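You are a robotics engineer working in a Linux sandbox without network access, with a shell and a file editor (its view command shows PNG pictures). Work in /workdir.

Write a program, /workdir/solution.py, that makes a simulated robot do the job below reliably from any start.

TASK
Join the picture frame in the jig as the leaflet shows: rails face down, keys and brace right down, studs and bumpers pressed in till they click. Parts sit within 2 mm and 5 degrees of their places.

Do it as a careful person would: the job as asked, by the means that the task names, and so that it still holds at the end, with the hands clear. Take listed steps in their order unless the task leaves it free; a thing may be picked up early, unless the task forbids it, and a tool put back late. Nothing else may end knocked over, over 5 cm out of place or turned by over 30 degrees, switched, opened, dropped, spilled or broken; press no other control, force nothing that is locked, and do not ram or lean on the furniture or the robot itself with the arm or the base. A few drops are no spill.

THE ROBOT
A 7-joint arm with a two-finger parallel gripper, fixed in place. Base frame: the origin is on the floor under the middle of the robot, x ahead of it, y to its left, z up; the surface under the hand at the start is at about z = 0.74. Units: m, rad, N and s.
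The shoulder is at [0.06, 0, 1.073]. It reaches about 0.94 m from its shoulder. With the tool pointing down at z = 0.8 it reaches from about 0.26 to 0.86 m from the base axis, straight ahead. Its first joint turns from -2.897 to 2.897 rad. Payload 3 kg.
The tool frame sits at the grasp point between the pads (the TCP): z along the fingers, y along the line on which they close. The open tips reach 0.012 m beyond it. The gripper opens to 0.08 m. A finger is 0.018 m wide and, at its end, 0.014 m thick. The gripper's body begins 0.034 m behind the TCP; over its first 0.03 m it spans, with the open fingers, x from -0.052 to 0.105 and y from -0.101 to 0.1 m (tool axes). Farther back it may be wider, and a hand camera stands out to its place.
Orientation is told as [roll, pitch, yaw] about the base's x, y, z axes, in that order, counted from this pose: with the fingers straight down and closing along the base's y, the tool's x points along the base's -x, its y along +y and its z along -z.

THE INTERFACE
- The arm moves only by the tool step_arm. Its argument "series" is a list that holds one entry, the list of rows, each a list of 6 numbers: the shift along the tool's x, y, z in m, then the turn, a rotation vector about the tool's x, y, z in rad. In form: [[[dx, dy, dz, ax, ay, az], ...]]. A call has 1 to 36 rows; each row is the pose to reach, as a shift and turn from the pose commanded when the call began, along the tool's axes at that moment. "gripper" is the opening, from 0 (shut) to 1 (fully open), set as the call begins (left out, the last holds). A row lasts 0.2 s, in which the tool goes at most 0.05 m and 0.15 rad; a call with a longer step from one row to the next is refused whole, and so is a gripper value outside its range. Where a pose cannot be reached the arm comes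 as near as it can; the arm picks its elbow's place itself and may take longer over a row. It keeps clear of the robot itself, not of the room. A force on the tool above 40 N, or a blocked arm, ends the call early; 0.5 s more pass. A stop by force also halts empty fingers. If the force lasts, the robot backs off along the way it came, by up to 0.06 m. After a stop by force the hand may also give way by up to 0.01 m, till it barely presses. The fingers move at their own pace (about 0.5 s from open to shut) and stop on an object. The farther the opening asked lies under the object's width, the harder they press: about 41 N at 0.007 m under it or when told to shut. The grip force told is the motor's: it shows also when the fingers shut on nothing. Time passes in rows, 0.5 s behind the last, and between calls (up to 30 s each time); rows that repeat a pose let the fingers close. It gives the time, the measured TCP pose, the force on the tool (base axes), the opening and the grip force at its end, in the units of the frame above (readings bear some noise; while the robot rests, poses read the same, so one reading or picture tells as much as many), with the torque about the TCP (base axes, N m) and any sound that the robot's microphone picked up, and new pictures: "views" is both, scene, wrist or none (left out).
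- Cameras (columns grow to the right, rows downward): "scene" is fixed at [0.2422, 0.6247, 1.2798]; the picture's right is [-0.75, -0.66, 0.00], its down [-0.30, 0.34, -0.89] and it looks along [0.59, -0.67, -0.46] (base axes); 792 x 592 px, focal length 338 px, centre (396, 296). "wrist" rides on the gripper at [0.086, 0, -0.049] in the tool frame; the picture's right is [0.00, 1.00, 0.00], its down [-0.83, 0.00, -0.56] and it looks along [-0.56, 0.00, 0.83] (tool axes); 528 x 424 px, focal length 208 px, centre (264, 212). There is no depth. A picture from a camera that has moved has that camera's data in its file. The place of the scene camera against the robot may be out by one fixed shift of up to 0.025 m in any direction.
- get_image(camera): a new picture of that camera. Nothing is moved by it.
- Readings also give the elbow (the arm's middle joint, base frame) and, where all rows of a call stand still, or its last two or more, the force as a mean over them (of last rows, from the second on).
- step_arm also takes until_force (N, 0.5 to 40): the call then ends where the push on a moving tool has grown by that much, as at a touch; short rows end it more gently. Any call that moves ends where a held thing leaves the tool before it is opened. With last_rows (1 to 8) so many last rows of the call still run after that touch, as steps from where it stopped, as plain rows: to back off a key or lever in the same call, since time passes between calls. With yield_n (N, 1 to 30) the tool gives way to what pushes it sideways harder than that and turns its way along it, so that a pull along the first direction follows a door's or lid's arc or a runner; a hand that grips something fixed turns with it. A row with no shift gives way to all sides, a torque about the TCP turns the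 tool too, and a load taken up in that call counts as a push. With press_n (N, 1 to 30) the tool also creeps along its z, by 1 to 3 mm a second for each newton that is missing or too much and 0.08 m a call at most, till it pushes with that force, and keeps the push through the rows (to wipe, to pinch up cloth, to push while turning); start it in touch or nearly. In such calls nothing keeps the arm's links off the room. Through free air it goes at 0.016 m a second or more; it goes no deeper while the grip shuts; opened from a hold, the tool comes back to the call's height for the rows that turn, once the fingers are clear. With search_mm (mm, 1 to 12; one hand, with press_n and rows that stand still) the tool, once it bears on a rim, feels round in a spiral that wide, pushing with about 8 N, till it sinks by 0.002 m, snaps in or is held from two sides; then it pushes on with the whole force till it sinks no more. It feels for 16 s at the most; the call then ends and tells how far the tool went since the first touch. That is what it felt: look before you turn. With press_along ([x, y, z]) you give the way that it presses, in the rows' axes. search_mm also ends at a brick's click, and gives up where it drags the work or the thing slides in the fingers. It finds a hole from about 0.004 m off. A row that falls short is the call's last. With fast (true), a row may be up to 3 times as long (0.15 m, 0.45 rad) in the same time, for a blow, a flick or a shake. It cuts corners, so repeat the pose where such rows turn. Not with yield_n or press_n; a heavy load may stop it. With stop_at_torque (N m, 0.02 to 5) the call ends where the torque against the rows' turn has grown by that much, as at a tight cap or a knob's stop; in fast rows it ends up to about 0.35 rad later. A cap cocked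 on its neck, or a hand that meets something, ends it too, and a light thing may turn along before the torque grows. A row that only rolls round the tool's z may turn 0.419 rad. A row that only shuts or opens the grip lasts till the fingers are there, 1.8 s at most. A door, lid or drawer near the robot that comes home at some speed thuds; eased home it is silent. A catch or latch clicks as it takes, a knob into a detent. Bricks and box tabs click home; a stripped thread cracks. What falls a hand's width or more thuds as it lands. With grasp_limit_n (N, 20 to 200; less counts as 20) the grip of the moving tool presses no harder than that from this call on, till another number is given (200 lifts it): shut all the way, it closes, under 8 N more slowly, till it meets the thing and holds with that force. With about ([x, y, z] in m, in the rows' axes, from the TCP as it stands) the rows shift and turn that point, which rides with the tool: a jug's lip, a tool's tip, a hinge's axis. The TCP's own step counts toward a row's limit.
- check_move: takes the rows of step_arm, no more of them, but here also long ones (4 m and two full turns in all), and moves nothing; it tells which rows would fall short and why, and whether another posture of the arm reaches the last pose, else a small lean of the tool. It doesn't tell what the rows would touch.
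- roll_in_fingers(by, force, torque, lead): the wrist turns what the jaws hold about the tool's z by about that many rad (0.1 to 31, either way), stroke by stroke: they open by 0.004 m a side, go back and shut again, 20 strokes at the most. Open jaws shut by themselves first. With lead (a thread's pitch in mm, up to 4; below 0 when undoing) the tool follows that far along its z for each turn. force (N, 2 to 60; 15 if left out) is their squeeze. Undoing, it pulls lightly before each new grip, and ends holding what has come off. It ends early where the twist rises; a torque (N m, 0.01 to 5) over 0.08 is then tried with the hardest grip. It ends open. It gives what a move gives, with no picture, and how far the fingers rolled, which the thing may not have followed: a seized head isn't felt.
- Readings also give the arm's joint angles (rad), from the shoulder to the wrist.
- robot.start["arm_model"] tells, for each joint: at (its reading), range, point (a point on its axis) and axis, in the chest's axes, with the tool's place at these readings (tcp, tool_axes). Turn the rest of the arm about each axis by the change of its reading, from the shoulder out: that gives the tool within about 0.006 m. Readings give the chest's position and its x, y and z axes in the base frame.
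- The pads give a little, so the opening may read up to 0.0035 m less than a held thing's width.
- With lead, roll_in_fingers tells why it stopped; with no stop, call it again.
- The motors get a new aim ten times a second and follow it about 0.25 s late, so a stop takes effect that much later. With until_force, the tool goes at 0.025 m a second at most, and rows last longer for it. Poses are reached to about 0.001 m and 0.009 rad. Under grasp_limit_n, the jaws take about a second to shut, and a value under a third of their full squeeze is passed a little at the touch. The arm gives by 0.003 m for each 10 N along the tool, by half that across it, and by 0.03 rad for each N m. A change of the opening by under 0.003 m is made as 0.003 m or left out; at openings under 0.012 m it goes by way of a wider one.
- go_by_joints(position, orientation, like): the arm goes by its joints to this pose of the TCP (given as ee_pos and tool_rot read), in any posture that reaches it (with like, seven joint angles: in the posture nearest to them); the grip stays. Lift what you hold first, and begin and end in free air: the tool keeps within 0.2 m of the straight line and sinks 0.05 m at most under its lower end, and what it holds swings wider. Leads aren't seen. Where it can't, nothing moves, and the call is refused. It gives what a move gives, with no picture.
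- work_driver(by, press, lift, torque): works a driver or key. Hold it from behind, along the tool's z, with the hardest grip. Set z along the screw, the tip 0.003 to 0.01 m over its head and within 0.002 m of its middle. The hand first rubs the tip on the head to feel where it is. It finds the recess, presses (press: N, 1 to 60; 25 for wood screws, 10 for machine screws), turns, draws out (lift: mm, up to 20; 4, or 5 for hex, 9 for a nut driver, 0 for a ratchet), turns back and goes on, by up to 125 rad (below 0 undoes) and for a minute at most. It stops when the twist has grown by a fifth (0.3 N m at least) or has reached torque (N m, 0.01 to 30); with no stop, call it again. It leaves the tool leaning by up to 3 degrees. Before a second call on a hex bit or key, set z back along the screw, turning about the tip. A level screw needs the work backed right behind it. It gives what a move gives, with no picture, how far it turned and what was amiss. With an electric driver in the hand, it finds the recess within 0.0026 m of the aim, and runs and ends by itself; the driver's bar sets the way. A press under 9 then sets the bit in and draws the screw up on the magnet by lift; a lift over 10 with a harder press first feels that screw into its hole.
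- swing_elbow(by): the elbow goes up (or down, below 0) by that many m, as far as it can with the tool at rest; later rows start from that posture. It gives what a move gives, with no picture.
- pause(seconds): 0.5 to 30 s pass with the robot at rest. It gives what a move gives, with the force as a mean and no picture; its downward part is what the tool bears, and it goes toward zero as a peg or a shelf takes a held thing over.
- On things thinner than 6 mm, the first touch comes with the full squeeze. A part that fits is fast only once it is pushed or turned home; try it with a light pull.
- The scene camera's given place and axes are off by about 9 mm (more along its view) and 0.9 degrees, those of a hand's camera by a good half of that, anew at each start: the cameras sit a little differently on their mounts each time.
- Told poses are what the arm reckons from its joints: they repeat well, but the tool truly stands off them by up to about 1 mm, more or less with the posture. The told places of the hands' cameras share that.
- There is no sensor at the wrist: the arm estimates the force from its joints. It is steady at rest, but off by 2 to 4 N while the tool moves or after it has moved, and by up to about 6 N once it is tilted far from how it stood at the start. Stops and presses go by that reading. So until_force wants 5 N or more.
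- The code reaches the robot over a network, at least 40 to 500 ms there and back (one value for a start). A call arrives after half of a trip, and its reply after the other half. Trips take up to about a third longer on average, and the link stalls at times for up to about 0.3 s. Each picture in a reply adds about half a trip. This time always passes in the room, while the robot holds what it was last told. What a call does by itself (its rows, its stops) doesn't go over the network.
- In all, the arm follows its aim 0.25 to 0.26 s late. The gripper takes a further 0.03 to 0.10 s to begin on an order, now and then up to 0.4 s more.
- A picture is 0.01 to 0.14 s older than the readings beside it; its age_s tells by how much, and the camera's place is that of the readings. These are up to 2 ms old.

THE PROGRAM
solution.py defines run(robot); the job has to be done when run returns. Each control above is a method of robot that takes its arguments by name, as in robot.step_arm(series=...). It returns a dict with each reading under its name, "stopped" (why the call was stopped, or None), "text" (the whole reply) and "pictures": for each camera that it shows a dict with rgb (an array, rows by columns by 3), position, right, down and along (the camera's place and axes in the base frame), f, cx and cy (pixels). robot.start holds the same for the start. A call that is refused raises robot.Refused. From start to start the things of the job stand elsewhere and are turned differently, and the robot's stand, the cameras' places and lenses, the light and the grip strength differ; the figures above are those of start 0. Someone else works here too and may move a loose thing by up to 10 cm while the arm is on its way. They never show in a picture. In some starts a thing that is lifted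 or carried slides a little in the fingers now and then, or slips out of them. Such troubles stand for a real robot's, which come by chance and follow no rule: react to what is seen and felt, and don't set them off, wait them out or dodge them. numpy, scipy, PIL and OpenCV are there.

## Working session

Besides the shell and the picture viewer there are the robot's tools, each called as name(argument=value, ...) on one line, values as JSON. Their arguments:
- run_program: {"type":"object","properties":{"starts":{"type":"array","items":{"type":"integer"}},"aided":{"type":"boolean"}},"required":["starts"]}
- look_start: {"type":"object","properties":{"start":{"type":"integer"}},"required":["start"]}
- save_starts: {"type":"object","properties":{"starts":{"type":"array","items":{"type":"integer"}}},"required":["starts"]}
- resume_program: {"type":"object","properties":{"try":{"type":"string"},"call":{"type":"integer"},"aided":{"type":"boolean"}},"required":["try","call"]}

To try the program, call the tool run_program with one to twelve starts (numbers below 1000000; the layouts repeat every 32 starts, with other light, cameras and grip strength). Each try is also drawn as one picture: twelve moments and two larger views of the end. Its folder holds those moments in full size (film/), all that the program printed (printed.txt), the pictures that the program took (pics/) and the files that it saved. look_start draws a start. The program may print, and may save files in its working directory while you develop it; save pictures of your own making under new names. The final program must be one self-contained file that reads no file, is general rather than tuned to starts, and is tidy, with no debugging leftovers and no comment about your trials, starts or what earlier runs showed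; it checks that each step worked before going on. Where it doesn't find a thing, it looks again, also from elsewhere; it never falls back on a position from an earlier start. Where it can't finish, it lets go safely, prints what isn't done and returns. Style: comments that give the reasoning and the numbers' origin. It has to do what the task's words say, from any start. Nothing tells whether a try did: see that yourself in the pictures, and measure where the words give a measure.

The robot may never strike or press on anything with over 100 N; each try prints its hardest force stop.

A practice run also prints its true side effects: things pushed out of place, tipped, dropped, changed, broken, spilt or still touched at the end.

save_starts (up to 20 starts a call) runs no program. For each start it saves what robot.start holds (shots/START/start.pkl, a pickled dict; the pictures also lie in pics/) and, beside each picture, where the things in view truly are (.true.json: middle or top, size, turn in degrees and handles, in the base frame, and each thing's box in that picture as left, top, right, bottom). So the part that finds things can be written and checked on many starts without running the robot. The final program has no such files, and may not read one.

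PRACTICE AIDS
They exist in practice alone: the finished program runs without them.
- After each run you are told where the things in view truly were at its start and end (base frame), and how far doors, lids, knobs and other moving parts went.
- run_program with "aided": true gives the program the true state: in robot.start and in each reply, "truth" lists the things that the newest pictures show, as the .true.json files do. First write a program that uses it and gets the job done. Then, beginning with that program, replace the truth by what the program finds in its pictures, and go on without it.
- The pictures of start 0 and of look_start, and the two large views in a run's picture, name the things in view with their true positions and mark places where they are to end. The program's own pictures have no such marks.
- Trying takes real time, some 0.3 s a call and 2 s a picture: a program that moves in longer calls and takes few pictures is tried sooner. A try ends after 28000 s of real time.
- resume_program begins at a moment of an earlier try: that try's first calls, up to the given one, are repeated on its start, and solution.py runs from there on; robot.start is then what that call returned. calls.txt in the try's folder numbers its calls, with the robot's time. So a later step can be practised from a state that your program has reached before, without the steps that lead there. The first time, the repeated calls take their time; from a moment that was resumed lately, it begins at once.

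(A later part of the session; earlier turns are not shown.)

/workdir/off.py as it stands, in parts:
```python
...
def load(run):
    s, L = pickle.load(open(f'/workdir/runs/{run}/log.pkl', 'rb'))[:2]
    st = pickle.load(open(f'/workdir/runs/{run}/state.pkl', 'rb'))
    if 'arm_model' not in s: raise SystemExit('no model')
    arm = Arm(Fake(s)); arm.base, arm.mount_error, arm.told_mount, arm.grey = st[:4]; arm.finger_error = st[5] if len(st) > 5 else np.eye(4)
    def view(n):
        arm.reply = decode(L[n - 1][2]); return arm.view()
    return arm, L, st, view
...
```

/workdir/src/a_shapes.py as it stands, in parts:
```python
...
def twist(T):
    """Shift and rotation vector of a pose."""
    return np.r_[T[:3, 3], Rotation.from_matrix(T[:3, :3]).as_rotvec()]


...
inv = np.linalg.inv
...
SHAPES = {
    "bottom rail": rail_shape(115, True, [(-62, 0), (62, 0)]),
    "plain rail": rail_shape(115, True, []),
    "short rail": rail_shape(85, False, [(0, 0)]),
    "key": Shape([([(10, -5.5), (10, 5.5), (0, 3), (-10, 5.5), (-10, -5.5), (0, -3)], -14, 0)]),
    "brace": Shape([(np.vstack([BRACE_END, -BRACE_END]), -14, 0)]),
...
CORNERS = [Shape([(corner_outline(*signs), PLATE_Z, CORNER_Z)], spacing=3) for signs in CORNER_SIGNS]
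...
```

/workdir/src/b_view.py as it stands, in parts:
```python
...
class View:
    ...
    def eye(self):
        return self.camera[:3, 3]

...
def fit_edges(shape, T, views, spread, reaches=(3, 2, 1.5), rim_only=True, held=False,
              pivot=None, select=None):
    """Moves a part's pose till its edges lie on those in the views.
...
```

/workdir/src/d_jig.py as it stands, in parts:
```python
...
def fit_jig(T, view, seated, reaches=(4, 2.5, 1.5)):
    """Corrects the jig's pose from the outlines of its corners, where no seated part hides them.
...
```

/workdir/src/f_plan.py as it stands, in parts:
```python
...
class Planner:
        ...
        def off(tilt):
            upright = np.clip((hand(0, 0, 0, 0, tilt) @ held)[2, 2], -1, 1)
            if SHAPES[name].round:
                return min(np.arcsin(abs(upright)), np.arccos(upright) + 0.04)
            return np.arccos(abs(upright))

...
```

run_program(starts=[35,39,42,44], aided=true)

```text
start 35: the program ran to its end; ended at 1392 s after 568 calls; force stops 1, the hardest at 40 N; side effects: none; picture: runs/023_start35/film.png
truly, at the start (base frame, m): bottom rail middle [0.675, 0.471, 0.759], turned 0.0 degrees; plain rail middle [0.675, 0.396, 0.759], turned 0.0 degrees; short rail middle [0.715, 0.321, 0.759], turned 0.0 degrees; short rail middle [0.725, -0.124, 0.759], turned 0.0 degrees; dovetail key middle [0.56, -0.315, 0.768], turned -90.0 degrees; dovetail key middle [0.61, -0.315, 0.768], turned -90.0 degrees; dovetail key middle [0.66, -0.315, 0.768], turned -90.0 degrees; dovetail key middle [0.71, -0.315, 0.768], turned -90.0 degrees; pine brace middle [0.721, -0.246, 0.756], turned 91.0 degrees; hanging stud middle [0.469, -0.12, 0.748], turned -169.0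 degrees; rubber bumper middle [0.522, 0.335, 0.759], turned 150.0 degrees; hanging stud middle [0.485, -0.168, 0.748], turned -122.0 degrees; rubber bumper middle [0.553, 0.246, 0.759], turned -134.0 degrees; corner jig middle [0.655, 0.07, 0.759], turned -90.0 degrees; green work board middle [0.675, 0.07, 0.751], turned -90.0 degrees
truly, at the end (base frame, m): bottom rail middle [0.586, 0.069, 0.771], turned -90.0 degrees; plain rail middle [0.724, 0.069, 0.771], turned 90.0 degrees; short rail middle [0.655, 0.169, 0.771], turned -180.0 degrees; short rail middle [0.725, -0.124, 0.759], turned 0.0 degrees; dovetail key middle [0.56, -0.315, 0.768], turned -90.0 degrees; dovetail key middle [0.61, -0.315, 0.768], turned -90.0 degrees; dovetail key middle [0.66, -0.315, 0.768], turned -90.0 degrees; dovetail key middle [0.71, -0.315, 0.768], turned -90.0 degrees; pine brace middle [0.721, -0.246, 0.756], turned 91.0 degrees; hanging stud middle [0.469, -0.12, 0.748], turned -169.0 degrees; rubber bumper middle [0.522, 0.335, 0.759], turned 150.0 degrees; hanging stud middle [0.485, -0.168, 0.748], turned -122.0 degrees; rubber bumper middle [0.553, 0.246, 0.759], turned -134.0 degrees; corner jig middle [0.655, 0.07, 0.759], turned -90.0 degrees; green work board middle [0.675, 0.07, 0.751], turned -90.0 degrees; joining leaflet middle [0.945, 0.07, 0.873], turned -90.0 degrees
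Trying again: the part slipped out of the fingers.
Trying again: the bottom rail does not sit right.
Trying again: the bottom rail does not sit right.
Trying again: the bottom rail does not sit right.
Trying again: the bottom rail does not sit right.
Trying again: the bottom rail does not sit right.
Trying again: the bottom rail does not sit right.
Trying again: the part slipped out of the fingers.
Trying again: the plain rail does not sit right.
Trying again: the plain rail does not sit right.
Trying again: the plain rail does not sit right.
Trying again: the plain rail does not sit right.
Trying again: the part slipped out of the fingers.
Trying again: the plain rail does not sit right.
Trying again: the plain rail does not sit right.
Trying again: the plain rail does not sit right.
Trying again: the plain rail does not sit right.
Trying again: the plain rail does not sit right.
Trying again: the plain rail does not sit right.
Trying again: the plain rail does not sit right.
Trying again: the plain rail does not sit right.
Trying again: the plain rail does not sit right.
Trying again: the plain rail does not sit right.
Trying again: the short rail does not sit right.
Trying again: the short rail does not sit right.
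Trying again: the short rail does not sit right.
Trying again: the short rail does not sit right.
Trying again: the short rail does not sit right.
Trying again: the short rail does not sit right.
Trying again: the short rail does not sit right.
Trying again: the short rail does not sit right.
Trying again: the short rail does not sit right.
Trying again: the short rail does not sit right.
Trying again: the short rail does not sit right.
Trying again: the short rail does not sit right.
Trying again: the short rail does not sit right.
Trying again: the short rail does not sit right.
Trying again: the short rail is not where it was.
Trying again: the fingers missed the short rail.
Trying again: the fingers missed the short rail.
Trying again: the short rail does not sit right.
Trying again: the short rail does not sit right.
Trying again: the short rail does not sit right.
Giving up: the short rail would not go in.  Not done: short rail, short rail

start 39: the program ran to its end; ended at 1001 s after 348 calls; force stops 9, the hardest at 40 N; side effects: none; picture: runs/023_start39/film.png
truly, at the start (base frame, m): bottom rail middle [0.25, 0.775, 0.759], turned 45.0 degrees; plain rail middle [0.303, 0.722, 0.759], turned 45.0 degrees; short rail middle [0.397, 0.691, 0.759], turned -105.0 degrees; short rail middle [0.706, 0.39, 0.759], turned 45.0 degrees; dovetail key middle [0.725, 0.138, 0.768], turned -45.0 degrees; dovetail key middle [0.76, 0.173, 0.768], turned -45.0 degrees; dovetail key middle [0.795, 0.209, 0.768], turned -45.0 degrees; dovetail key middle [0.831, 0.244, 0.768], turned -45.0 degrees; pine brace middle [0.771, 0.325, 0.756], turned -45.0 degrees; hanging stud middle [0.556, 0.206, 0.752], turned -145.0 degrees; rubber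 bumper middle [0.232, 0.574, 0.759], turned 25.0 degrees; hanging stud middle [0.582, 0.161, 0.748], turned -172.0 degrees; rubber bumper middle [0.336, 0.472, 0.759], turned 19.0 degrees; corner jig middle [0.52, 0.477, 0.759], turned -45.0 degrees; green work board middle [0.534, 0.491, 0.751], turned -45.0 degrees
truly, at the end (base frame, m): bottom rail middle [0.471, 0.428, 0.771], turned -45.0 degrees; plain rail middle [0.569, 0.526, 0.771], turned 135.0 degrees; short rail middle [0.429, 0.615, 0.765], turned -130.0 degrees; short rail middle [0.45, 0.547, 0.771], turned -135.0 degrees; dovetail key middle [0.725, 0.138, 0.768], turned -45.0 degrees; dovetail key middle [0.76, 0.173, 0.768], turned -45.0 degrees; dovetail key middle [0.795, 0.209, 0.768], turned -45.0 degrees; dovetail key middle [0.831, 0.244, 0.768], turned -45.0 degrees; pine brace middle [0.771, 0.325, 0.756], turned -45.0 degrees; hanging stud middle [0.556, 0.206, 0.752], turned -145.0 degrees; hanging stud middle [0.582, 0.161, 0.748], turned -172.0 degrees; rubber bumper middle [0.336, 0.472, 0.759], turned 19.0 degrees; corner jig middle [0.52, 0.477, 0.759], turned -45.0 degrees; green work board middle [0.534, 0.492, 0.751], turned -45.0 degrees; joining leaflet middle [0.725, 0.682, 0.873], turned -45.0 degrees
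Trying again: the part slipped out of the fingers.
Trying again: the part slipped out of the fingers.
Trying again: the part slipped out of the fingers.
Trying again: the part slipped out of the fingers.
Trying again: the part slipped out of the fingers.
Trying again: the part slipped out of the fingers.
Trying again: the part slipped out of the fingers.
Trying again: the part slipped out of the fingers.
Trying again: the part slipped out of the fingers.
Giving up: the short rail would not go in.  Not done: short rail

start 42: the program ran to its end; ended at 447 s after 179 calls; force stops 0; side effects: none; picture: runs/023_start42/film.png
truly, at the start (base frame, m): bottom rail middle [0.675, 0.321, 0.759], turned 0.0 degrees; plain rail middle [0.675, 0.246, 0.759], turned 0.0 degrees; short rail middle [0.715, 0.171, 0.759], turned 0.0 degrees; short rail middle [0.725, -0.274, 0.759], turned 0.0 degrees; dovetail key middle [0.56, -0.465, 0.768], turned -90.0 degrees; dovetail key middle [0.61, -0.465, 0.768], turned -90.0 degrees; dovetail key middle [0.66, -0.465, 0.768], turned -90.0 degrees; dovetail key middle [0.71, -0.465, 0.768], turned -90.0 degrees; pine brace middle [0.763, -0.414, 0.756], turned -179.0 degrees; hanging stud middle [0.519, -0.321, 0.757], turned 48.0 degrees; rubber bumper middle [0.565, 0.185, 0.764], turned -90.0 degrees; hanging stud middle [0.569, -0.391, 0.757], turned -101.0 degrees; rubber bumper middle [0.485, 0.153, 0.75], turned 135.0 degrees; corner jig middle [0.655, -0.08, 0.759], turned -90.0 degrees; green work board middle [0.675, -0.08, 0.751], turned -90.0 degrees
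truly, at the end (base frame, m): bottom rail middle [0.586, -0.08, 0.771], turned -90.0 degrees; plain rail middle [0.725, -0.08, 0.771], turned 90.0 degrees; short rail middle [0.655, 0.019, 0.771], turned -180.0 degrees; short rail middle [0.655, -0.179, 0.771], turned 0.0 degrees; dovetail key middle [0.56, -0.465, 0.768], turned -90.0 degrees; dovetail key middle [0.61, -0.465, 0.768], turned -90.0 degrees; dovetail key middle [0.66, -0.465, 0.768], turned -90.0 degrees; dovetail key middle [0.71, -0.465, 0.768], turned -90.0 degrees; pine brace middle [0.763, -0.414, 0.756], turned -179.0 degrees; hanging stud middle [0.519, -0.321, 0.757], turned 48.0 degrees; rubber bumper middle [0.565, 0.185, 0.764], turned -90.0 degrees; hanging stud middle [0.569, -0.391, 0.757], turned -101.0 degrees; rubber bumper middle [0.485, 0.153, 0.75], turned 135.0 degrees; corner jig middle [0.655, -0.08, 0.759], turned -90.0 degrees; green work board middle [0.675, -0.08, 0.751], turned -90.0 degrees; joining leaflet middle [0.948, -0.078, 0.873], turned -89.0 degrees
Trying again: the plain rail is not where it was.
Trying again: the part slipped out of the fingers.
Trying again: the part slipped out of the fingers.
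Trying again: the part slipped out of the fingers.
Trying again: the part slipped out of the fingers.
Trying again: the part slipped out of the fingers.
Trying again: the part slipped out of the fingers.

start 44: the program ran to its end; ended at 753 s after 267 calls; force stops 0; side effects: none; picture: runs/023_start44/film.png
truly, at the start (base frame, m): bottom rail middle [0.625, 0.421, 0.759], turned 0.0 degrees; plain rail middle [0.625, 0.346, 0.759], turned 0.0 degrees; short rail middle [0.665, 0.271, 0.759], turned 0.0 degrees; short rail middle [0.675, -0.174, 0.759], turned 0.0 degrees; dovetail key middle [0.51, -0.365, 0.768], turned -90.0 degrees; dovetail key middle [0.56, -0.365, 0.768], turned -90.0 degrees; dovetail key middle [0.61, -0.365, 0.768], turned -90.0 degrees; dovetail key middle [0.66, -0.365, 0.768], turned -90.0 degrees; pine brace middle [0.675, -0.265, 0.756], turned -90.0 degrees; hanging stud middle [0.406, -0.161, 0.748], turned 170.0 degrees; rubber bumper middle [0.45, 0.209, 0.75], turned -93.0 degrees; hanging stud middle [0.445, -0.29, 0.752], turned 145.0 degrees; rubber bumper middle [0.428, 0.147, 0.75], turned 7.0 degrees; corner jig middle [0.605, 0.02, 0.759], turned -90.0 degrees; green work board middle [0.625, 0.02, 0.751], turned -90.0 degrees
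truly, at the end (base frame, m): bottom rail middle [0.536, 0.02, 0.771], turned -90.0 degrees; plain rail middle [0.674, 0.02, 0.771], turned 90.0 degrees; short rail middle [0.604, 0.119, 0.771], turned 180.0 degrees; short rail middle [0.632, -0.151, 0.765], turned 0.0 degrees; dovetail key middle [0.51, -0.365, 0.768], turned -90.0 degrees; dovetail key middle [0.56, -0.365, 0.768], turned -90.0 degrees; dovetail key middle [0.61, -0.365, 0.768], turned -90.0 degrees; dovetail key middle [0.66, -0.365, 0.768], turned -90.0 degrees; pine brace middle [0.675, -0.265, 0.756], turned -90.0 degrees; hanging stud middle [0.406, -0.161, 0.748], turned 170.0 degrees; rubber bumper middle [0.45, 0.209, 0.75], turned -93.0 degrees; hanging stud middle [0.445, -0.29, 0.752], turned 145.0 degrees; rubber bumper middle [0.428, 0.147, 0.75], turned 7.0 degrees; green work board middle [0.625, 0.02, 0.751], turned -90.0 degrees; corner jig middle [0.605, 0.02, 0.759], turned -90.0 degrees; joining leaflet middle [0.895, 0.02, 0.873], turned -90.0 degrees
Trying again: the part slipped out of the fingers.
Trying again: the part slipped out of the fingers.
Trying again: the part slipped out of the fingers.
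Giving up: the short rail would not go in.  Not done: short rail
```

```bash
cd /workdir && grep -E "DROPPED|TRUTH|drag|found .*rail" runs/023_start{39,42,44}/notes.txt | cut -d/ -f2- | cut -c5-140 | awk '!(/found/ && /False/)' | head -90; echo; grep -n -B12 -m2 "does not sit" runs/023_start35/notes.txt | cut -c1-200
```

```text
start39/notes.txt:#15 found bottom rail [-398.55   19.83   10.58] 90.20 up 1.00 0.72 True
start39/notes.txt:#15 found plain rail [-323.52   19.87   11.08] 90.06 up 1.00 0.70 True
start39/notes.txt:#15 found short rail [-240.12   62.34   11.04] -60.50 up 1.00 0.75 True
start39/notes.txt:#15 found short rail [196.21  70.37  10.36] 90.00 up 1.00 0.67 True
start39/notes.txt:#24 DROPPED bottom rail [-252.82  -27.66   56.03] 55.32
start39/notes.txt:#28 found bottom rail [-241.4   -14.73   25.07] -125.33 up -0.97 0.58 True
start39/notes.txt:#28 TRUTH bottom rail [-241.53   -7.48   29.73] tilt 4
start39/notes.txt:#37 DROPPED bottom rail [-135.61  -48.22   59.12] -152.81
start39/notes.txt:#42 found bottom rail [-139.42  -28.65   17.57] -147.06 up -0.96 0.63 True
start39/notes.txt:#42 TRUTH bottom rail [-147.48  -29.39   23.73] tilt 1
start39/notes.txt:#69 DROPPED plain rail [-136.08   59.3    57.13] 145.50
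start39/notes.txt:#73 found plain rail [-149.07   42.1    21.99] 138.40 up 0.97 0.74 True
start39/notes.txt:#73 TRUTH plain rail [-151.73   39.9    19.73] tilt 8
start39/notes.txt:#82 DROPPED plain rail [-124.44   59.6    59.97] 150.91
start39/notes.txt:#86 found plain rail [-133.5    39.8    28.74] 143.49 up 0.90 0.76 True
start39/notes.txt:#86 TRUTH plain rail [-135.47   39.2    27.73] tilt 28
start39/notes.txt:#95 DROPPED plain rail [-97.6   67.01  67.38] 165.97
start39/notes.txt:#101 found plain rail [-70.18  57.95  30.49] -24.88 up -0.97 0.83 True
start39/notes.txt:#101 TRUTH plain rail [-72.54  54.06  28.73] tilt 3
start39/notes.txt:#110 DROPPED plain rail [-19.31  71.67  61.43] 180.00
start39/notes.txt:#114 found plain rail [-16.59  67.47  28.4 ] 175.12 up 1.00 0.77 True
start39/notes.txt:#114 TRUTH plain rail [-17.39  65.38  26.72] tilt 4
start39/notes.txt:#141 DROPPED short rail [-101.39   -0.09   60.64] 90.33
start39/notes.txt:#145 found short rail [-158.59   10.32   13.66] -85.53 up 0.00 0.77 True
start39/notes.txt:#145 TRUTH short rail [-159.51   10.91   15.73] tilt 90
start39/notes.txt:#154 DROPPED short rail [17.79 27.7  62.83] -161.78
start39/notes.txt:#159 found short rail [20.84 27.72 23.  ] -170.68 up 1.00 0.75 True
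start39/notes.txt:#159 TRUTH short rail [-159.51   10.91   15.73] tilt 90
start39/notes.txt:#168 DROPPED short rail [-64.04 -11.68  62.53] 53.43
start39/notes.txt:#174 found short rail [-28.51  17.83  35.65] 43.81 up -0.98 0.80 True
start39/notes.txt:#174 found short rail [-158.52   10.63   13.57] -85.54 up 0.00 0.72 True
start39/notes.txt:#174 TRUTH short rail [-159.51   10.91   15.73] tilt 90
start39/notes.txt:#174 TRUTH short rail [-27.98  16.59  33.73] tilt 14
start39/notes.txt:#175 drag short rail [-151.34   11.5    44.41] [  3.82 -49.85   0.  ]
start39/notes.txt:#181 found short rail [-155.16  -34.69   13.86] -85.73 up 0.02 0.80 True
start39/notes.txt:#181 TRUTH short rail [-155.26  -34.34   15.73] tilt 90
start39/notes.txt:#181 TRUTH short rail [-27.98  16.59  33.73] tilt 14
start39/notes.txt:#200 drag short rail [-147.59  -34.32   44.08] [  3.76 -49.86   0.  ]
start39/notes.txt:#206 found short rail [-151.54  -83.12   13.82] -85.78 up 0.00 0.77 True
start39/notes.txt:#206 TRUTH short rail [-152.42  -82.43   15.74] tilt 90
start39/notes.txt:#207 drag short rail [-144.52  -82.67   44.22] [-3.67 49.86  0.  ]
start39/notes.txt:#213 found short rail [-152.12  -68.02   13.68] -85.92 up 0.00 0.79 True
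start39/notes.txt:#213 TRUTH short rail [-153.13  -67.58   15.74] tilt 90
start39/notes.txt:#214 drag short rail [-144.94  -67.53   44.19] [-3.42 49.88  0.  ]
start39/notes.txt:#222 found short rail [-152.97  -60.85   13.49] -85.85 up 0.00 0.79 True
start39/notes.txt:#222 TRUTH short rail [-154.55  -60.51   15.74] tilt 90
start39/notes.txt:#223 drag short rail [-146.18  -60.21   44.13] [-3.58 49.87  0.  ]
start39/notes.txt:#229 found short rail [-154.99  -35.18   14.37] -85.80 up 0.03 0.82 True
start39/notes.txt:#229 TRUTH short rail [-155.96  -35.05   15.73] tilt 90
start39/notes.txt:#230 drag short rail [-147.2   -41.03   45.96] [  3.56 -49.87   0.  ]
start39/notes.txt:#236 found short rail [-151.97  -80.75   13.76] -86.04 up 0.00 0.79 True
start39/notes.txt:#236 TRUTH short rail [-153.13  -80.31   15.74] tilt 90
start39/notes.txt:#237 drag short rail [-145.02  -79.91   44.31] [-3.43 49.88  0.  ]
start39/notes.txt:#243 found short rail [-152.57  -78.98   13.61] -85.98 up 0.00 0.80 True
start39/notes.txt:#243 TRUTH short rail [-153.84  -78.18   15.74] tilt 90
start39/notes.txt:#244 drag short rail [-145.48  -78.33   44.01] [  3.47 -49.88   0.  ]
start39/notes.txt:#252 found short rail [-149.4  -126.33   13.85] -85.73 up 0.00 0.78 True
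start39/notes.txt:#252 TRUTH short rail [-150.29 -125.56   15.74] tilt 90
start39/notes.txt:#253 drag short rail [-142.23 -125.83   44.32] [-3.71 49.86  0.  ]
start39/notes.txt:#259 found short rail [-150.   -114.55   13.56] -85.83 up 0.00 0.81 True
start39/notes.txt:#259 TRUTH short rail [-151.71 -114.25   15.74] tilt 90
start39/notes.txt:#260 drag short rail [-142.93 -114.07   44.19] [-3.59 49.87  0.  ]
start39/notes.txt:#266 found short rail [-151.56 -101.89   13.97] -85.81 up 0.00 0.78 True
start39/notes.txt:#266 TRUTH short rail [-153.13 -101.52   15.74] tilt 90
start39/notes.txt:#267 drag short rail [-144.55 -101.64   44.43] [-3.62 49.87  0.  ]
start39/notes.txt:#273 found short rail [-155.46  -60.52   13.65] -85.48 up 0.00 0.79 True
start39/notes.txt:#273 TRUTH short rail [-156.67  -59.8    15.74] tilt 90
start39/notes.txt:#274 drag short rail [-148.18  -59.95   44.02] [  3.85 -49.85   0.  ]
start39/notes.txt:#282 found short rail [-152.07 -108.22   13.52] -85.79 up 0.00 0.79 True
start39/notes.txt:#282 TRUTH short rail [-153.13 -107.18   15.74] tilt 90
start39/notes.txt:#283 drag short rail [-144.78 -107.5    44.11] [-3.79 49.86  0.  ]
start39/notes.txt:#289 found short rail [-153.36  -97.34   13.74] -85.33 up 0.00 0.80 True
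start39/notes.txt:#289 TRUTH short rail [-154.54  -97.28   15.74] tilt 90
start39/notes.txt:#290 drag short rail [-146.34  -96.8    44.2 ] [-4.04 49.84  0.  ]
start39/notes.txt:#296 found short rail [-154.13  -89.75   13.96] -85.32 up 0.00 0.78 True
start39/notes.txt:#296 TRUTH short rail [-155.25  -89.5    15.74] tilt 90
start39/notes.txt:#297 drag short rail [-146.98  -89.25   44.29] [  4.02 -49.84   0.  ]
start39/notes.txt:#303 found short rail [-149.63 -136.63   13.89] -85.51 up 0.00 0.80 True
start39/notes.txt:#303 TRUTH short rail [-151.   -136.17   15.74] tilt 90
start39/notes.txt:#304 drag short rail [-142.51 -135.75   44.32] [-3.9  49.85  0.  ]
start39/notes.txt:#312 found short rail [-150.83 -126.87   13.8 ] -85.40 up 0.00 0.79 True
start39/notes.txt:#312 TRUTH short rail [-152.42 -126.27   15.74] tilt 90
start39/notes.txt:#313 drag short rail [-143.63 -126.07   44.21] [-3.96 49.84  0.  ]
start39/notes.txt:#319 found short rail [-154.15  -89.17   13.59] -85.26 up 0.00 0.79 True
start39/notes.txt:#319 TRUTH short rail [-155.25  -88.08   15.74] tilt 90
start39/notes.txt:#320 drag short rail [-147.3   -88.41   44.28] [-4.06 49.83  0.  ]
start39/notes.txt:#326 found short rail [-157.16  -50.03   13.58] -85.25 up 0.00 0.77 True
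start39/notes.txt:#326 TRUTH short rail [-158.08  -49.9    15.73] tilt 90
start39/notes.txt:#327 drag short rail [-150.24  -49.54   44.35] [-4.04 49.84  0.  ]
start39/notes.txt:#333 found short rail [-161.05  -10.63   13.78] -85.20 up 0.00 0.80 True

116-#39   run 8 [-20.62 -71.46  47.98] -> [-20.23 -71.73  47.78] [-1.40 0.30 1.60] 26.30 {'until_force': 8}  []
117-#40   run 1 [-20.62 -71.46  47.98] -> [-21.22 -70.83  48.49] [-1.50 0.30 0.30] 26.30 {'until_force': 10}  []
118-#41   run 10 [-20.62 -71.46  34.98] -> [-20.74 -71.42  36.48] [-1.00 -1.80 3.80] 26.30 {'until_force': 10} stopped in row 10: the force on the tool changed b []
119-#41 rail at [-0.11  0.15 -0.01  0.    0.    0.  ] [-1.00 -1.80 3.80]
120-#42   run 4 [-20.74 -71.42  36.48] -> [-20.74 -71.42  36.58] [-0.60 -1.70 3.10] 34.20 {'gripper': 0.42874999999999996}  []
121-#43   run 3 [-20.74 -71.42  61.58] -> [-20.3  -71.63  61.28] [0.80 0.60 1.20] 34.20 {}  []
122-#44   run 13 [  0.  -71.5  62. ] -> [  0.42 -71.24  62.22] [-0.20 1.10 2.90] 0.00 {'gripper': 0.0}  []
123-#45   run 14 [  0.  -71.5  42. ] -> [ -0.11 -71.93  42.32] [0.20 1.50 3.20] 0.00 {'until_force': 6}  []
124-#45 touch -2.68
125-#46   run 6 [-5.43  7.22 84.14] -> [-5.33  6.85 83.56] [1.40 0.20 2.50] 80.10 {'gripper': 1.0}  []
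126-#46   jig [-0.01  0.16] -1.13 0.96 52
127-#46 SEATED bottom rail [0.47 1.87 0.02] [0.   0.   0.21] 1.00
128:#46 MISHAP the bottom rail does not sit right 
129-#46 checkpoint
130-#47   run 3 [-5.43  7.22 84.14] -> [-5.73  7.67 83.87] [2.10 -1.30 1.90] 80.10 {'gripper': 1.0}  []
131-#47 SEATED bottom rail [0.57 1.9  0.12] [ 0.   -0.    0.22] 1.00
132-#48   run 3 [  0.  -71.5  62. ] -> [ -0.08 -71.64  61.92] [-0.30 2.10 2.60] 0.00 {'gripper': 0.0}  []
133-#49   run 14 [  0.  -71.5  42. ] -> [  0.09 -70.53  42.32] [-0.60 1.00 3.40] 0.00 {'until_force': 6}  []
134-#49 touch -2.68
135-#50   run 6 [-5.43  7.22 84.14] -> [-5.43  6.95 84.06] [0.00 1.30 1.70] 79.50 {'gripper': 1.0}  []
136-#50   jig [0.15 0.07] -0.86 0.96 50
137-#50 SEATED bottom rail [0.69 1.78 0.06] [ 0.   -0.    0.21] 1.00
138:#50 MISHAP the bottom rail does not sit right 
```

```bash
cd /workdir && for r in 023_start35 021_start35 023_start39 023_start42 023_start44 021_start41 021_start49; do echo $r $(grep -E "^#[0-9]+ (calib|fingers)" runs/$r/notes.txt | cut -c1-150); echo "   touch" $(grep " touch " runs/$r/notes.txt | awk '{print $3}' | head -40); done; grep -h " touch " runs/01[6-9]*/notes.txt runs/020*/notes.txt | awk '{print $3}' | sort -n | awk '{a[NR]=$1} END{print NR, a[1],a[2],a[3],a[5],a[10],a[20],a[int(NR/2)]}'; sed -n 100,118p runs/023_start35/notes.txt | cut -c1-170
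```

```text
023_start35 #10 calib [-5.51 -1.27 0.49] [ 0.01 0.02 -0.2 ] jig [655.15 69.16 752.21] [ -0.09 -0.04 -89.91] bias 0.25 found 0.97 580 rms 0.29 grey [121. 132. #10 fingers [-0.44 -1.18 0.34]
   touch -2.68 -2.68 -3.38 -2.69 -3.28 -2.58 -2.18 -3.21 -2.51 -2.41 -2.61 -3.20 -3.21 -2.51 -3.10 -3.21 -3.21 -3.31 -2.41 -2.90 -2.41 -1.90 -3.20 -2.21 -3.00 -3.20 -2.89 -2.60 -2.50 -3.21 -2.70 -2.60 -2.60 -3.00 -2.90 -3.30 -3.10 -2.60 -2.90
021_start35 #10 calib [-4.85 -2.14 1.63] [-0.01 -0.14 -0.08] jig [655.23 69.2 750.85] [ -0.12 -0.05 -90.12] bias 0.22 found 0.98 582 rms 0.17 grey [121. 132. #10 fingers [-0.35 -0.93 -1.75]
   touch
023_start39 #9 calib [-0.06 1.03 11.96] [0.25 0.02 0.04] jig [520.06 476.48 749.27] [ 0. -0. -45.01] bias 0.48 found 0.98 549 rms 0.24 grey [106. 113. 119. #9 fingers [-0.29 -0.85 -0.1 ]
   touch -0.16 0.12 -0.07
023_start42 #9 calib [ 1.56 -0.61 -10.68] [0.1 0.22 0.01] jig [654.44 -79.5 748.99] [ -0.1 0.02 -89.93] bias 0.42 found 1.00 568 rms 0.25 grey [122. 129. 1 #9 fingers [0.35 0.67 0.36]
   touch -0.14 0.15 -0.06 -0.14
023_start44 #9 calib [ 0.17 -3.1 -3.41] [-0.57 0.81 -0.06] jig [604.73 21.04 749.04] [ 0. 0.23 -89.66] bias 0.58 found 0.99 604 rms 0.24 grey [134. 152. 1 #9 fingers [-0.21 0.49 0.18]
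   touch -0.41 -0.15 -0.59
021_start41 #9 calib [-1.36 -2.15 14.89] [-0.02 -0.24 -0.27] jig [554.79 441.8 750.49] [ -0.12 -0.04 -44.75] bias 0.22 found 0.94 547 rms 0.28 grey [115. 127. 1 #9 fingers [-0.8 -0.06 -1.34]
   touch -0.57 -0.25 -0.02 -0.40 -0.33 -0.50 -0.28 -0.02 -0.46 1.28 0.91 1.61 1.34
021_start49 #9 calib [-2.05 -2.28 -3.3 ] [ 0.15 -0.38 -0.17] jig [449.27 548.34 749.2 ] [ -0.05 0.05 -44.85] bias 0.33 found 0.96 582 rms 0.27 grey [83. 88. 91. #9 fingers [-0.68 0.44 -0.2 ]
   touch 0.02 -0.11 0.06 0.16 -0.22 0.17 0.03 -0.06 0.01 1.16 1.26 1.59 1.75
423 -0.86 -0.76 -0.71 -0.68 -0.51 -0.41 0.14
#31   holes [1.93 0.91 1.33 1.07]
#31 relocate bottom rail [-396.16   19.84   11.04] -> bottom rail [-396.21   19.88   11.19] 89.31 up 1.000 0.85
#31 hold bottom rail direct [-20.   0.   1.] yaw -38.69 tilt 0.05 open 41 cost 1.45
#32   run 1 [-396.28   -0.23   52.12] -> [-396.28   -0.23   52.42] [-0.20 0.60 3.90] 40.90 {'gripper': 0.5125}  []
#33   run 2 [-396.46   -0.11   42.03] -> [-396.49   -0.13   42.12] [0.20 0.20 1.40] 40.90 {}  []
#34   run 8 [-396.46   -0.11   22.71] -> [-396.92    0.28   22.72] [-1.80 -0.20 3.20] 40.90 {'until_force': 8}  []
#35   run 4 [-396.92    0.28   22.72] -> [-396.62    0.48   22.51] [-1.20 0.80 1.90] 26.60 {'gripper': 0.0}  []
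#35 grip 26.60 27 23.10 [-0.58  0.17  0.19 -0.    0.    0.  ]
#36   run 5 [-396.62    0.48   34.51] -> [-396.5     0.37   34.41] [-1.20 0.50 0.80] 26.60 {}  []
#36   held [0.61 0.91 0.91] 1
#36 in hand bottom rail 0.91 [-0.5  -0.03  0.03] [-0.01 -0.02 -0.3 ] [TRUE [0.4 3.6 2.7] tilt 0 vs 0]
#37   run 16 [-19.91 -71.47  60.85] -> [-19.02 -71.13  60.14] [-1.90 -0.30 1.30] 26.30 {}  []
#37   held [0.32 0.43 0.85] 2
#37 in hand bottom rail 0.85 [-0.15  0.02  2.66] [-0.14  4.3  -0.06] [TRUE [0.7 3.8 7. ] tilt 4 vs 0]
#37   jig [-0.35  0.11] -0.02 0.88 17
#38   run 4 [-20.62 -71.46  63.48] -> [-21.31 -71.53  63.68] [0.40 -1.10 0.80] 26.30 {}  []
#39   run 8 [-20.62 -71.46  47.98] -> [-20.23 -71.73  47.78] [-1.40 0.30 1.60] 26.30 {'until_force': 8}  []
#40   run 1 [-20.62 -71.46  47.98] -> [-21.22 -70.83  48.49] [-1.50 0.30 0.30] 26.30 {'until_force': 10}  []
#41   run 10 [-20.62 -71.46  34.98] -> [-20.74 -71.42  36.48] [-1.00 -1.80 3.80] 26.30 {'until_force': 10} stopped in row 10: the force on the tool changed b []
```

```bash
cd /workdir && for r in 023_start35 021_start35 022_start35; do head -16 runs/$r/notes.txt | cut -c1-190; done; cat t_calib.py
```

```text
#1   run 7 [631.54  70.15 989.37] -> [631.6  70.2 989.1] [0.00 1.10 1.10] 80.10 {'gripper': 1.0}  []
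#1 jig [0.82 0.74] 0.89
#2   elbow [ 0.12  0.17  0.    2.07 -0.01  0.9   0.01] [0.13 0.17 -0.01 2.07 -0.01 0.90 0.01] 
#3   run 4 [ -1.1   -4.5  185.37] -> [ -1.1  -4.9 184.4] [0.10 0.80 2.80] 80.10 {}  []
#4   run 6 [-1.1  35.4  83.12] -> [-1.3 36.4 83.8] [-0.30 -0.30 1.30] 80.10 {}  []
#5   run 12 [10.57  0.36 75.37] -> [10.4  0.  75.3] [-0.10 0.20 4.50] 80.10 {}  []
#6   run 7 [-37.91 -36.07  60.37] -> [-37.3 -36.5  60.7] [0.80 -0.60 3.30] 80.10 {}  []
#7   run 18 [-87.48 -24.17  78.35] -> [-87.8 -23.7  78. ] [-0.10 0.50 2.40] 80.10 {}  []
#8   run 11 [ 82.28 -30.82  60.37] -> [ 82.3 -31.4  60.2] [-0.30 0.80 2.50] 80.10 {}  []
#9   run 18 [ 37.32 -38.19  60.37] -> [ 37.2 -38.1  60.5] [0.10 1.60 5.00] 80.10 {}  []
#10   run 8 [-7.55 -5.16 70.99] -> [-7.5 -5.  70.6] [0.10 -0.50 4.40] 80.10 {}  []
#10 calib [-5.51 -1.27  0.49] [ 0.01  0.02 -0.2 ] jig [655.15  69.16 752.21] [ -0.09  -0.04 -89.91] bias 0.25 found 0.97 580 rms 0.29 grey [121. 132. 135.]
#10 fingers [-0.44 -1.18  0.34]
#11   run 14 [290.01  97.64 201.21] -> [289.58  95.94 202.9 ] [1.00 -0.50 1.00] 80.10 {'gripper': 1.0}  []
#12   run 7 [294.57 -78.07 201.21] -> [294.21 -77.67 200.7 ] [1.00 -0.10 1.30] 80.10 {'gripper': 1.0}  []
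#13   run 6 [ 194.57 -188.07  201.21] -> [ 194.83 -188.21  201.18] [-1.20 -0.50 2.40] 80.10 {'gripper': 1.0}  []
#1   run 7 [631.54  70.15 989.37] -> [631.6  70.4 989. ] [1.90 -0.10 3.00] 80.10 {'gripper': 1.0}  []
#1 jig [0.82 0.74] 0.89
#2   elbow [ 0.12  0.17  0.    2.07 -0.01  0.9   0.01] [0.13 0.17 -0.00 2.07 -0.01 0.90 0.01] 
#3   run 4 [ -1.1   -4.5  185.37] -> [ -2.1  -3.9 185.1] [-3.20 -2.00 1.00] 80.10 {}  []
#4   run 6 [-1.1  35.4  83.12] -> [-1.  35.3 82.7] [1.80 -0.60 2.00] 80.10 {}  []
#5   run 12 [10.57  0.36 75.37] -> [10.7  0.3 75.5] [-0.60 -0.70 2.80] 80.10 {}  []
#6   run 7 [-37.91 -36.07  60.37] -> [-38.  -36.4  60.9] [-1.40 -1.00 3.30] 80.10 {}  []
#7   run 18 [-87.48 -24.17  78.35] -> [-87.2 -23.4  78. ] [-2.40 0.10 1.60] 80.10 {}  []
#8   run 11 [ 82.28 -30.82  60.37] -> [ 82.1 -31.3  59.5] [-1.20 -1.50 3.10] 80.10 {}  []
#9   run 18 [ 37.32 -38.19  60.37] -> [ 36.7 -37.6  60.7] [-0.10 1.30 1.20] 80.10 {}  []
#10   run 8 [-7.55 -5.16 70.99] -> [-6.8 -5.7 71.2] [1.60 -0.90 3.90] 80.10 {}  []
#10 calib [-4.85 -2.14  1.63] [-0.01 -0.14 -0.08] jig [655.23  69.2  750.85] [ -0.12  -0.05 -90.12] bias 0.22 found 0.98 582 rms 0.17 grey [121. 132. 135.]
#10 fingers [-0.35 -0.93 -1.75]
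#11   run 14 [290.46  98.49 204.63] -> [290.42  98.88 204.07] [-0.10 0.80 2.00] 80.10 {'gripper': 1.0}  []
#12   run 7 [294.98 -77.21 204.63] -> [294.59 -77.02 203.83] [3.10 1.40 3.30] 80.10 {'gripper': 1.0}  []
#13   run 6 [ 194.98 -187.21  204.63] -> [ 195.21 -187.32  205.44] [-1.10 -1.30 1.60] 80.10 {'gripper': 1.0}  []
#1   run 7 [631.54  70.15 989.37] -> [631.4  69.9 989.3] [0.40 1.10 0.90] 80.10 {'gripper': 1.0}  []
#1 jig [0.82 0.74] 0.89
#2   elbow [ 0.12  0.17  0.    2.07 -0.    0.9   0.  ] [0.12 0.18 -0.00 2.06 0.00 0.91 0.00] 
#3   run 4 [ -1.1   -4.5  185.37] -> [ -1.8  -4.4 186. ] [-0.50 0.90 2.90] 80.10 {}  []
#4   run 6 [-1.1  35.4  83.12] -> [-0.8 35.1 82.9] [0.60 -0.40 2.10] 80.10 {}  []
#5   run 12 [10.57  0.36 75.37] -> [10.4  1.1 75.3] [0.30 -0.30 3.00] 80.10 {}  []
#6   run 7 [-37.91 -36.07  60.37] -> [-38.3 -36.   60.9] [1.30 -0.20 3.60] 80.10 {}  []
#7   run 18 [-87.48 -24.17  78.35] -> [-87.3 -23.8  78.4] [-0.60 0.40 1.70] 80.10 {}  []
#8   run 11 [ 82.28 -30.82  60.37] -> [ 82.5 -30.7  60.6] [0.50 1.00 2.50] 80.10 {}  []
#9   run 18 [ 37.32 -38.19  60.37] -> [ 37.1 -38.3  60.2] [0.80 0.90 4.10] 80.10 {}  []
#10   run 8 [-7.55 -5.16 70.99] -> [-7.2 -5.6 71.6] [0.50 -0.70 4.50] 80.10 {}  []
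#10 calib [-4.9  -2.34  1.87] [-0.02 -0.13 -0.03] jig [655.2   69.16 750.53] [ -0.09  -0.04 -90.14] bias 0.27 found 0.96 584 rms 0.19 grey [121. 133. 136.]
#10 fingers [-0.31 -1.01 -1.46]
#11   run 14 [290.49  98.48 204.65] -> [290.34  98.47 204.41] [0.90 -0.60 1.10] 80.10 {'gripper': 1.0}  []
#12   run 7 [295.01 -77.21 204.65] -> [293.68 -77.24 203.82] [1.60 1.00 0.30] 80.10 {'gripper': 1.0}  []
#13   run 6 [ 195.01 -187.21  204.65] -> [ 195.15 -187.28  205.5 ] [-1.80 -0.90 2.60] 80.10 {'gripper': 1.0}  []
"""t_calib.py GLOB [perturb]: redo the calibration from the saved pictures"""
from off import *
import json, os
from multiprocessing import Pool
OUT = []
import off
off.note = lambda *a: OUT.append(" ".join(off._fmt(x) for x in a))
def pics(run):
    out = []
    for f in sorted(glob.glob(f'{run}/pics/*_wrist.json'))[:12]:
        p = json.load(open(f)); p['rgb'] = cv2.imread(f[:-4] + 'png')[..., ::-1]; out.append(p)
    return out
S0 = pickle.load(open('runs/017_start46/log.pkl', 'rb'))[0]
def prepare(run):
    P = pics(run); arm = Arm(Fake(S0))
    def view(p): arm.reply = {**S0, 'pictures': {'wrist': p}}; return arm.view()
    k = next(i for i in range(1, 4) if abs(P[i + 1]['position'][2] - 0.984) < 0.004)
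    score, T = spot_jig(view(P[k]), 749); arm.base = inv(T)
    return arm, P[k + 1:k + 9], view, T
def one(a):
    run, seed = a; OUT.clear()
    try: arm, P, view, T = prepare(run)
    except Exception as e: return run, 'skip'
    if seed:
        rng = np.random.default_rng(seed)
        arm.base = untwist(rng.normal(size=6) * (3, 3, 2, 0, 0, 0.015)) @ arm.base
        E = untwist(rng.normal(size=6) * (2, 2, 4, .005, .005, .005))
        for p in P:
            C = camera_pose(p) @ E; p['position'] = C[:3, 3] / 1e3; p['right'], p['down'], p['along'] = C[:3, :3].T
    t = time.process_time(); ok = solve_calibration(arm, [view(p) for p in P])
    return run, '%s %.1fs first %s %.1f ' % (ok, time.process_time() - t, T[:2, 3].round(), np.degrees(heading(T))) + (OUT[-1].split('grey')[0] if OUT else '')
if __name__ == '__main__':
    runs = sorted(glob.glob('runs/' + sys.argv[1])); n = int(sys.argv[2]) if len(sys.argv) > 2 else 0
    jobs = [(r, s and s + 100 * i) for i, r in enumerate(runs) for s in range(n + 1)]
    res = Pool().map(one, jobs); bad = 0
    for r, o in res:
        if o == 'skip': continue
        f = float(o.split('found')[1].split()[0]) if 'found' in o else 0
        bad += f < 0.88
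        if f < 0.88 or len(jobs) < 5: print(r[5:], ' '.join(o.split()))
    print(bad, 'bad of', sum(o != 'skip' for r, o in res))
```

```bash
cd /workdir && python3 t_calib.py '023_start35' 3 | cut -c1-200; python3 - <<'E'
from off import *
import off; off.note=lambda *a:None
for run in ('023_start35','021_start35'):
    arm,L,st,view=load(run); print(run)
    for n in range(3,11):
        v=view(n); c=CORNERS
        T,f,cnt=fit_jig(np.eye(4),v,[])
        T2,f2,c2=fit_edges(SHAPES['jig'],np.eye(4),[v],(3,3,3,1e-4,1e-4,.01),(3,2,1.5),rim_only=False)
        print(n,L[n-1][2]['pictures']['wrist'].get('age_s'),twist(T2)[:3].round(2),round(1e3*twist(T2)[5],1),round(f2,2),c2)
E
```

```text
023_start35 0.9689119170984456 0.3s first [656. 76.] -90.0 calib [-5.52 -1.26 0.48] [ 0.01 0.02 -0.2 ] jig [655.15 69.16 752.22] [ -0.09 -0.04 -89.91] bias 0.25 found 0.97 579 rms 0.28
023_start35 0.9703315881326352 0.3s first [656. 76.] -90.0 calib [-4.47 -2.4 -1. ] [-0.07 0.02 -0.36] jig [655.15 69.16 752.23] [ -0.09 -0.04 -89.9 ] bias 0.26 found 0.97 573 rms 0.28
023_start35 0.9704347826086956 0.3s first [656. 76.] -90.0 calib [-4.91 -2.78 -0.73] [ 0.17 -0.24 -0.13] jig [655.15 69.17 752.26] [ -0.09 -0.04 -89.89] bias 0.26 found 0.97 575 rms 0.27
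023_start35 0.9412780656303973 0.3s first [656. 76.] -90.0 calib [-1.56 -0.67 3.83] [-0.94 -0.02 -0.12] jig [655.15 69.17 752.31] [ -0.09 -0.04 -89.88] bias 0.27 found 0.94 579 rms 0.28
0 bad of 4
023_start35Traceback (most recent call last):
  File "<stdin>", line 7, in <module>
ValueError: not enough values to unpack (expected 3, got 2)
```

```bash
cd /workdir && python3 - <<'E'
from off import *
import off; off.note=lambda *a:None
for run in ('023_start35','021_start35','022_start35','023_start44'):
    arm,L,st,view=load(run); print(run)
    for n in range(2,11):
        if not L[n-1][2].get('pictures'): continue
        v=view(n)
        T2,f2,c2=fit_edges(SHAPES['jig'],np.eye(4),[v],(3,3,3,1e-4,1e-4,.01),(3,2,1.5),rim_only=False,select=(SHAPES['jig'].points[:,2]>=12)&((np.abs(SHAPES['jig'].points[:,:2])>(127,97)).any(1))&((np.abs(SHAPES['jig'].points[:,:2])<(128,98)).all(1)))
        r=L[n-1][2]
        print(n,r['pictures']['wrist'].get('age_s'),twist(T2)[:3].round(2),round(1e3*twist(T2)[5],1),round(f2,2),c2, np.round(r['joint angles'],2), (twist(inv(arm.told_mount)@inv(arm.finger_error@inv(arm.tool)@arm.base@np.eye(4))@np.eye(4))[:0]))
E
```

```text
023_start35
3 0.043 [-0.21 -0.18  1.39] -0.8 0.99 124 [ 0.14  0.31 -0.02  2.03  0.    0.8   0.13] []
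4 0.031 [ 0.07 -0.36 -0.04] -0.9 0.88 94 [0.1  0.84 0.   1.38 0.05 1.37 0.08] []
5 0.018 [0.07 0.09 0.21] 0.1 1.0 73 [ 0.28  0.53 -0.17  2.03  0.15  0.59  0.81] []
6 0.029 [ 0.05 -0.05  0.41] -1.3 1.0 76 [ 0.46  0.52 -0.25  2.13  0.24  0.53  1.34] []
7 0.046 [ 0.22 -0.4   0.3 ] -0.6 0.98 64 [ 0.13  0.48  0.13  2.18 -0.11  0.28 -0.05] []
8 0.033 [ 0.16  0.06 -0.03] -0.7 1.0 62 [ 0.07  0.49 -0.07  2.16  0.07  0.5   0.34] []
9 0.04 [0.05 0.09 0.2 ] -0.4 1.0 72 [-0.18  0.49  0.24  2.17 -0.24  0.51 -1.07] []
10 0.028 [-0.53  0.13  0.44] -2.2 0.91 56 [ 0.13  0.61  0.09  1.86 -0.5   0.93 -0.73] []
021_start35
3 0.02 [-0.16 -0.17  1.32] -0.1 1.0 124 [ 0.14  0.31 -0.01  2.03  0.01  0.8   0.12] []
4 0.029 [-0.01 -1.1   0.16] -0.8 0.87 95 [0.1  0.84 0.   1.38 0.05 1.36 0.09] []
5 0.015 [-0.01 -0.    0.22] 0.1 0.99 73 [ 0.28  0.53 -0.17  2.02  0.15  0.6   0.81] []
6 0.027 [-0.01 -0.02  0.3 ] -0.6 1.0 77 [ 0.45  0.51 -0.24  2.13  0.24  0.52  1.34] []
7 0.031 [ 0.27 -0.52  0.33] 0.2 1.0 64 [ 0.14  0.48  0.13  2.18 -0.12  0.29 -0.05] []
8 0.027 [0.12 0.2  0.08] -0.5 0.98 63 [ 0.06  0.49 -0.06  2.15  0.08  0.5   0.33] []
9 0.044 [0.04 0.11 0.14] -0.7 1.0 68 [-0.18  0.49  0.24  2.17 -0.24  0.5  -1.06] []
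10 0.042 [-0.41 -0.39  0.52] -0.1 0.93 67 [ 0.14  0.61  0.09  1.86 -0.51  0.93 -0.72] []
022_start35
3 0.016 [-0.3  -0.17  1.39] -0.9 0.99 124 [ 0.14  0.31 -0.01  2.03  0.    0.8   0.13] []
4 0.038 [ 0.04 -1.23  0.19] -0.3 0.85 95 [0.1  0.83 0.   1.39 0.04 1.36 0.09] []
5 0.024 [-0.15 -0.    0.33] 0.1 0.99 73 [ 0.28  0.54 -0.17  2.02  0.15  0.6   0.82] []
6 0.026 [-0.   -0.06  0.32] -1.0 1.0 77 [ 0.46  0.52 -0.24  2.13  0.24  0.52  1.34] []
7 0.033 [ 0.14 -0.56  0.26] 0.1 1.0 64 [ 0.12  0.48  0.14  2.19 -0.1   0.28 -0.06] []
8 0.02 [0.11 0.25 0.09] -0.6 1.0 62 [ 0.07  0.49 -0.08  2.15  0.06  0.51  0.34] []
9 0.017 [0.04 0.06 0.17] -0.5 1.0 69 [-0.19  0.49  0.24  2.17 -0.24  0.5  -1.07] []
10 0.015 [-0.34 -0.36  0.6 ] -0.4 0.89 65 [ 0.14  0.61  0.09  1.86 -0.51  0.93 -0.73] []
023_start44
2 0.031 [-0.19 -0.51  1.7 ] -0.2 0.99 124 [ 0.33  0.18 -0.3   2.23  0.09  0.74 -0.04] []
3 0.034 [-0.07  0.02  0.62] -0.3 0.99 92 [ 0.26  0.7  -0.27  1.66  0.18  1.26 -0.09] []
4 0.025 [ 0.3  -0.2   0.46] 1.5 0.99 74 [ 0.44  0.46 -0.41  2.22  0.36  0.53  0.55] []
5 0.021 [-0.    0.04  0.44] -0.5 0.94 77 [ 0.63  0.44 -0.47  2.33  0.45  0.46  1.08] []
6 0.042 [-0.28  0.6   0.25] 0.6 1.0 67 [ 0.23  0.36 -0.02  2.39  0.21  0.2  -0.39] []
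7 0.034 [-0.25 -0.54  0.75] -0.3 1.0 64 [ 0.19  0.42 -0.29  2.31  0.28  0.44  0.06] []
8 0.032 [-0.68  0.11  0.46] -0.6 1.0 88 [-0.02  0.38 -0.01  2.34  0.    0.42 -1.33] []
9 0.036 [0.1  0.05 0.37] -0.6 0.99 68 [ 0.33  0.49 -0.21  2.1  -0.4   0.76 -0.85] []
10 0.042 [-1.06 -1.27  0.22] 0.8 1.0 45 [-0.18  0.88 -0.34  1.06  0.15  1.47 -0.47] []
```

```bash
cd /workdir && grep -E "DROPPED|TRUTH|drag|found .*rail.*True" runs/023_start44/notes.txt | cut -c1-120 | tail -n +5 | head -24;  grep -E "DROPPED|TRUTH|drag" runs/023_start42/notes.txt | cut -c1-120; grep -B3 "force on the tool exce\|above 40\|40 N" runs/023_start39/notes.txt | head -8 | cut -c1-200; grep -h "press_n" runs/023_start39/notes.txt | head -4 | cut -c1-200
```

```text
#42 DROPPED plain rail [-19.19  71.83  61.21] -179.64
#46 found plain rail [-22.49  66.66  29.26] 173.77 up 1.00 0.72 True
#46 TRUTH plain rail [-21.64  65.33  27.07] tilt 5
#74 DROPPED short rail [-148.13   19.89   59.44] 147.36
#78 found short rail [-154.63   20.66   21.58] -27.62 up 0.99 0.80 True
#78 TRUTH short rail [-151.87   24.12   19.62] tilt 7
#105 DROPPED short rail [100.69  -0.27  61.03] 89.83
#109 found short rail [151.26  22.43  14.02] 89.96 up -0.00 0.71 True
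#109 TRUTH short rail [153.14  23.32  16.41] tilt 90
#110 drag short rail [144.56  22.69  44.68] [50.    0.04  0.  ]
#117 found short rail [169.22  23.36  13.79] 90.02 up 0.00 0.73 True
#117 TRUTH short rail [170.15  24.22  16.46] tilt 90
#118 drag short rail [162.05  23.84  44.13] [-15.    -0.04   0.  ]
#127 found short rail [168.8   23.06  13.83] 90.13 up -0.00 0.77 True
#127 TRUTH short rail [170.15  24.22  16.46] tilt 90
#128 drag short rail [162.2   23.39  44.21] [-15.    -0.01   0.  ]
#135 found short rail [168.75  22.93  14.04] 90.13 up -0.00 0.76 True
#135 TRUTH short rail [170.14  23.22  16.45] tilt 90
#136 drag short rail [162.13  23.48  44.43] [-15.     0.01   0.  ]
#143 found short rail [169.07  23.54  13.95] 90.12 up -0.00 0.76 True
#143 TRUTH short rail [170.15  24.22  16.46] tilt 90
#144 drag short rail [162.59  24.12  44.31] [-15.    -0.02   0.  ]
#151 found short rail [169.11  23.59  13.93] 90.18 up -0.00 0.75 True
#151 TRUTH short rail [170.15  24.22  16.46] tilt 90
#47 DROPPED plain rail [-310.06   84.12   54.24] 109.53
#60 DROPPED plain rail [-105.96   75.97   58.55] 159.83
#66 TRUTH plain rail [-114.39   64.66   31.2 ] tilt 5
#75 DROPPED plain rail [-108.3    74.67   61.54] 158.00
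#79 TRUTH plain rail [-111.39   65.66   31.2 ] tilt 5
#88 DROPPED plain rail [-41.27  72.94  61.68] 175.07
#92 TRUTH plain rail [-39.39  67.58  28.14] tilt 4
#101 DROPPED plain rail [-40.25  71.07  60.06] 177.33
#105 TRUTH plain rail [-39.39  68.58  28.14] tilt 5
#114 DROPPED plain rail [-21.31  71.74  61.67] -179.89
#120 TRUTH plain rail [-18.39  68.55  27.12] tilt 4
#178   run 18 [-147.91  -38.77   43.83] -> [-147.56  -36.37   44.13] [1.70 3.90 6.40] 0.00 {'press_n': 6}  []
#203   run 18 [-143.86  -84.59   44.03] -> [-144.08  -83.24   43.74] [0.50 1.40 6.70] 0.00 {'press_n': 6}  []
#210   run 18 [-148.8   -33.01   43.94] -> [-146.12  -60.25   43.94] [-1.60 1.80 0.50] 0.00 {'press_n': 6} stopped in row 10: the force on the tool passed it []
#217   run 18 [-148.48  -17.23   43.94] -> [-145.7   -55.31   43.84] [0.40 1.20 0.60] 0.00 {'press_n': 6} stopped in row 7: the force on the tool passed its []
```

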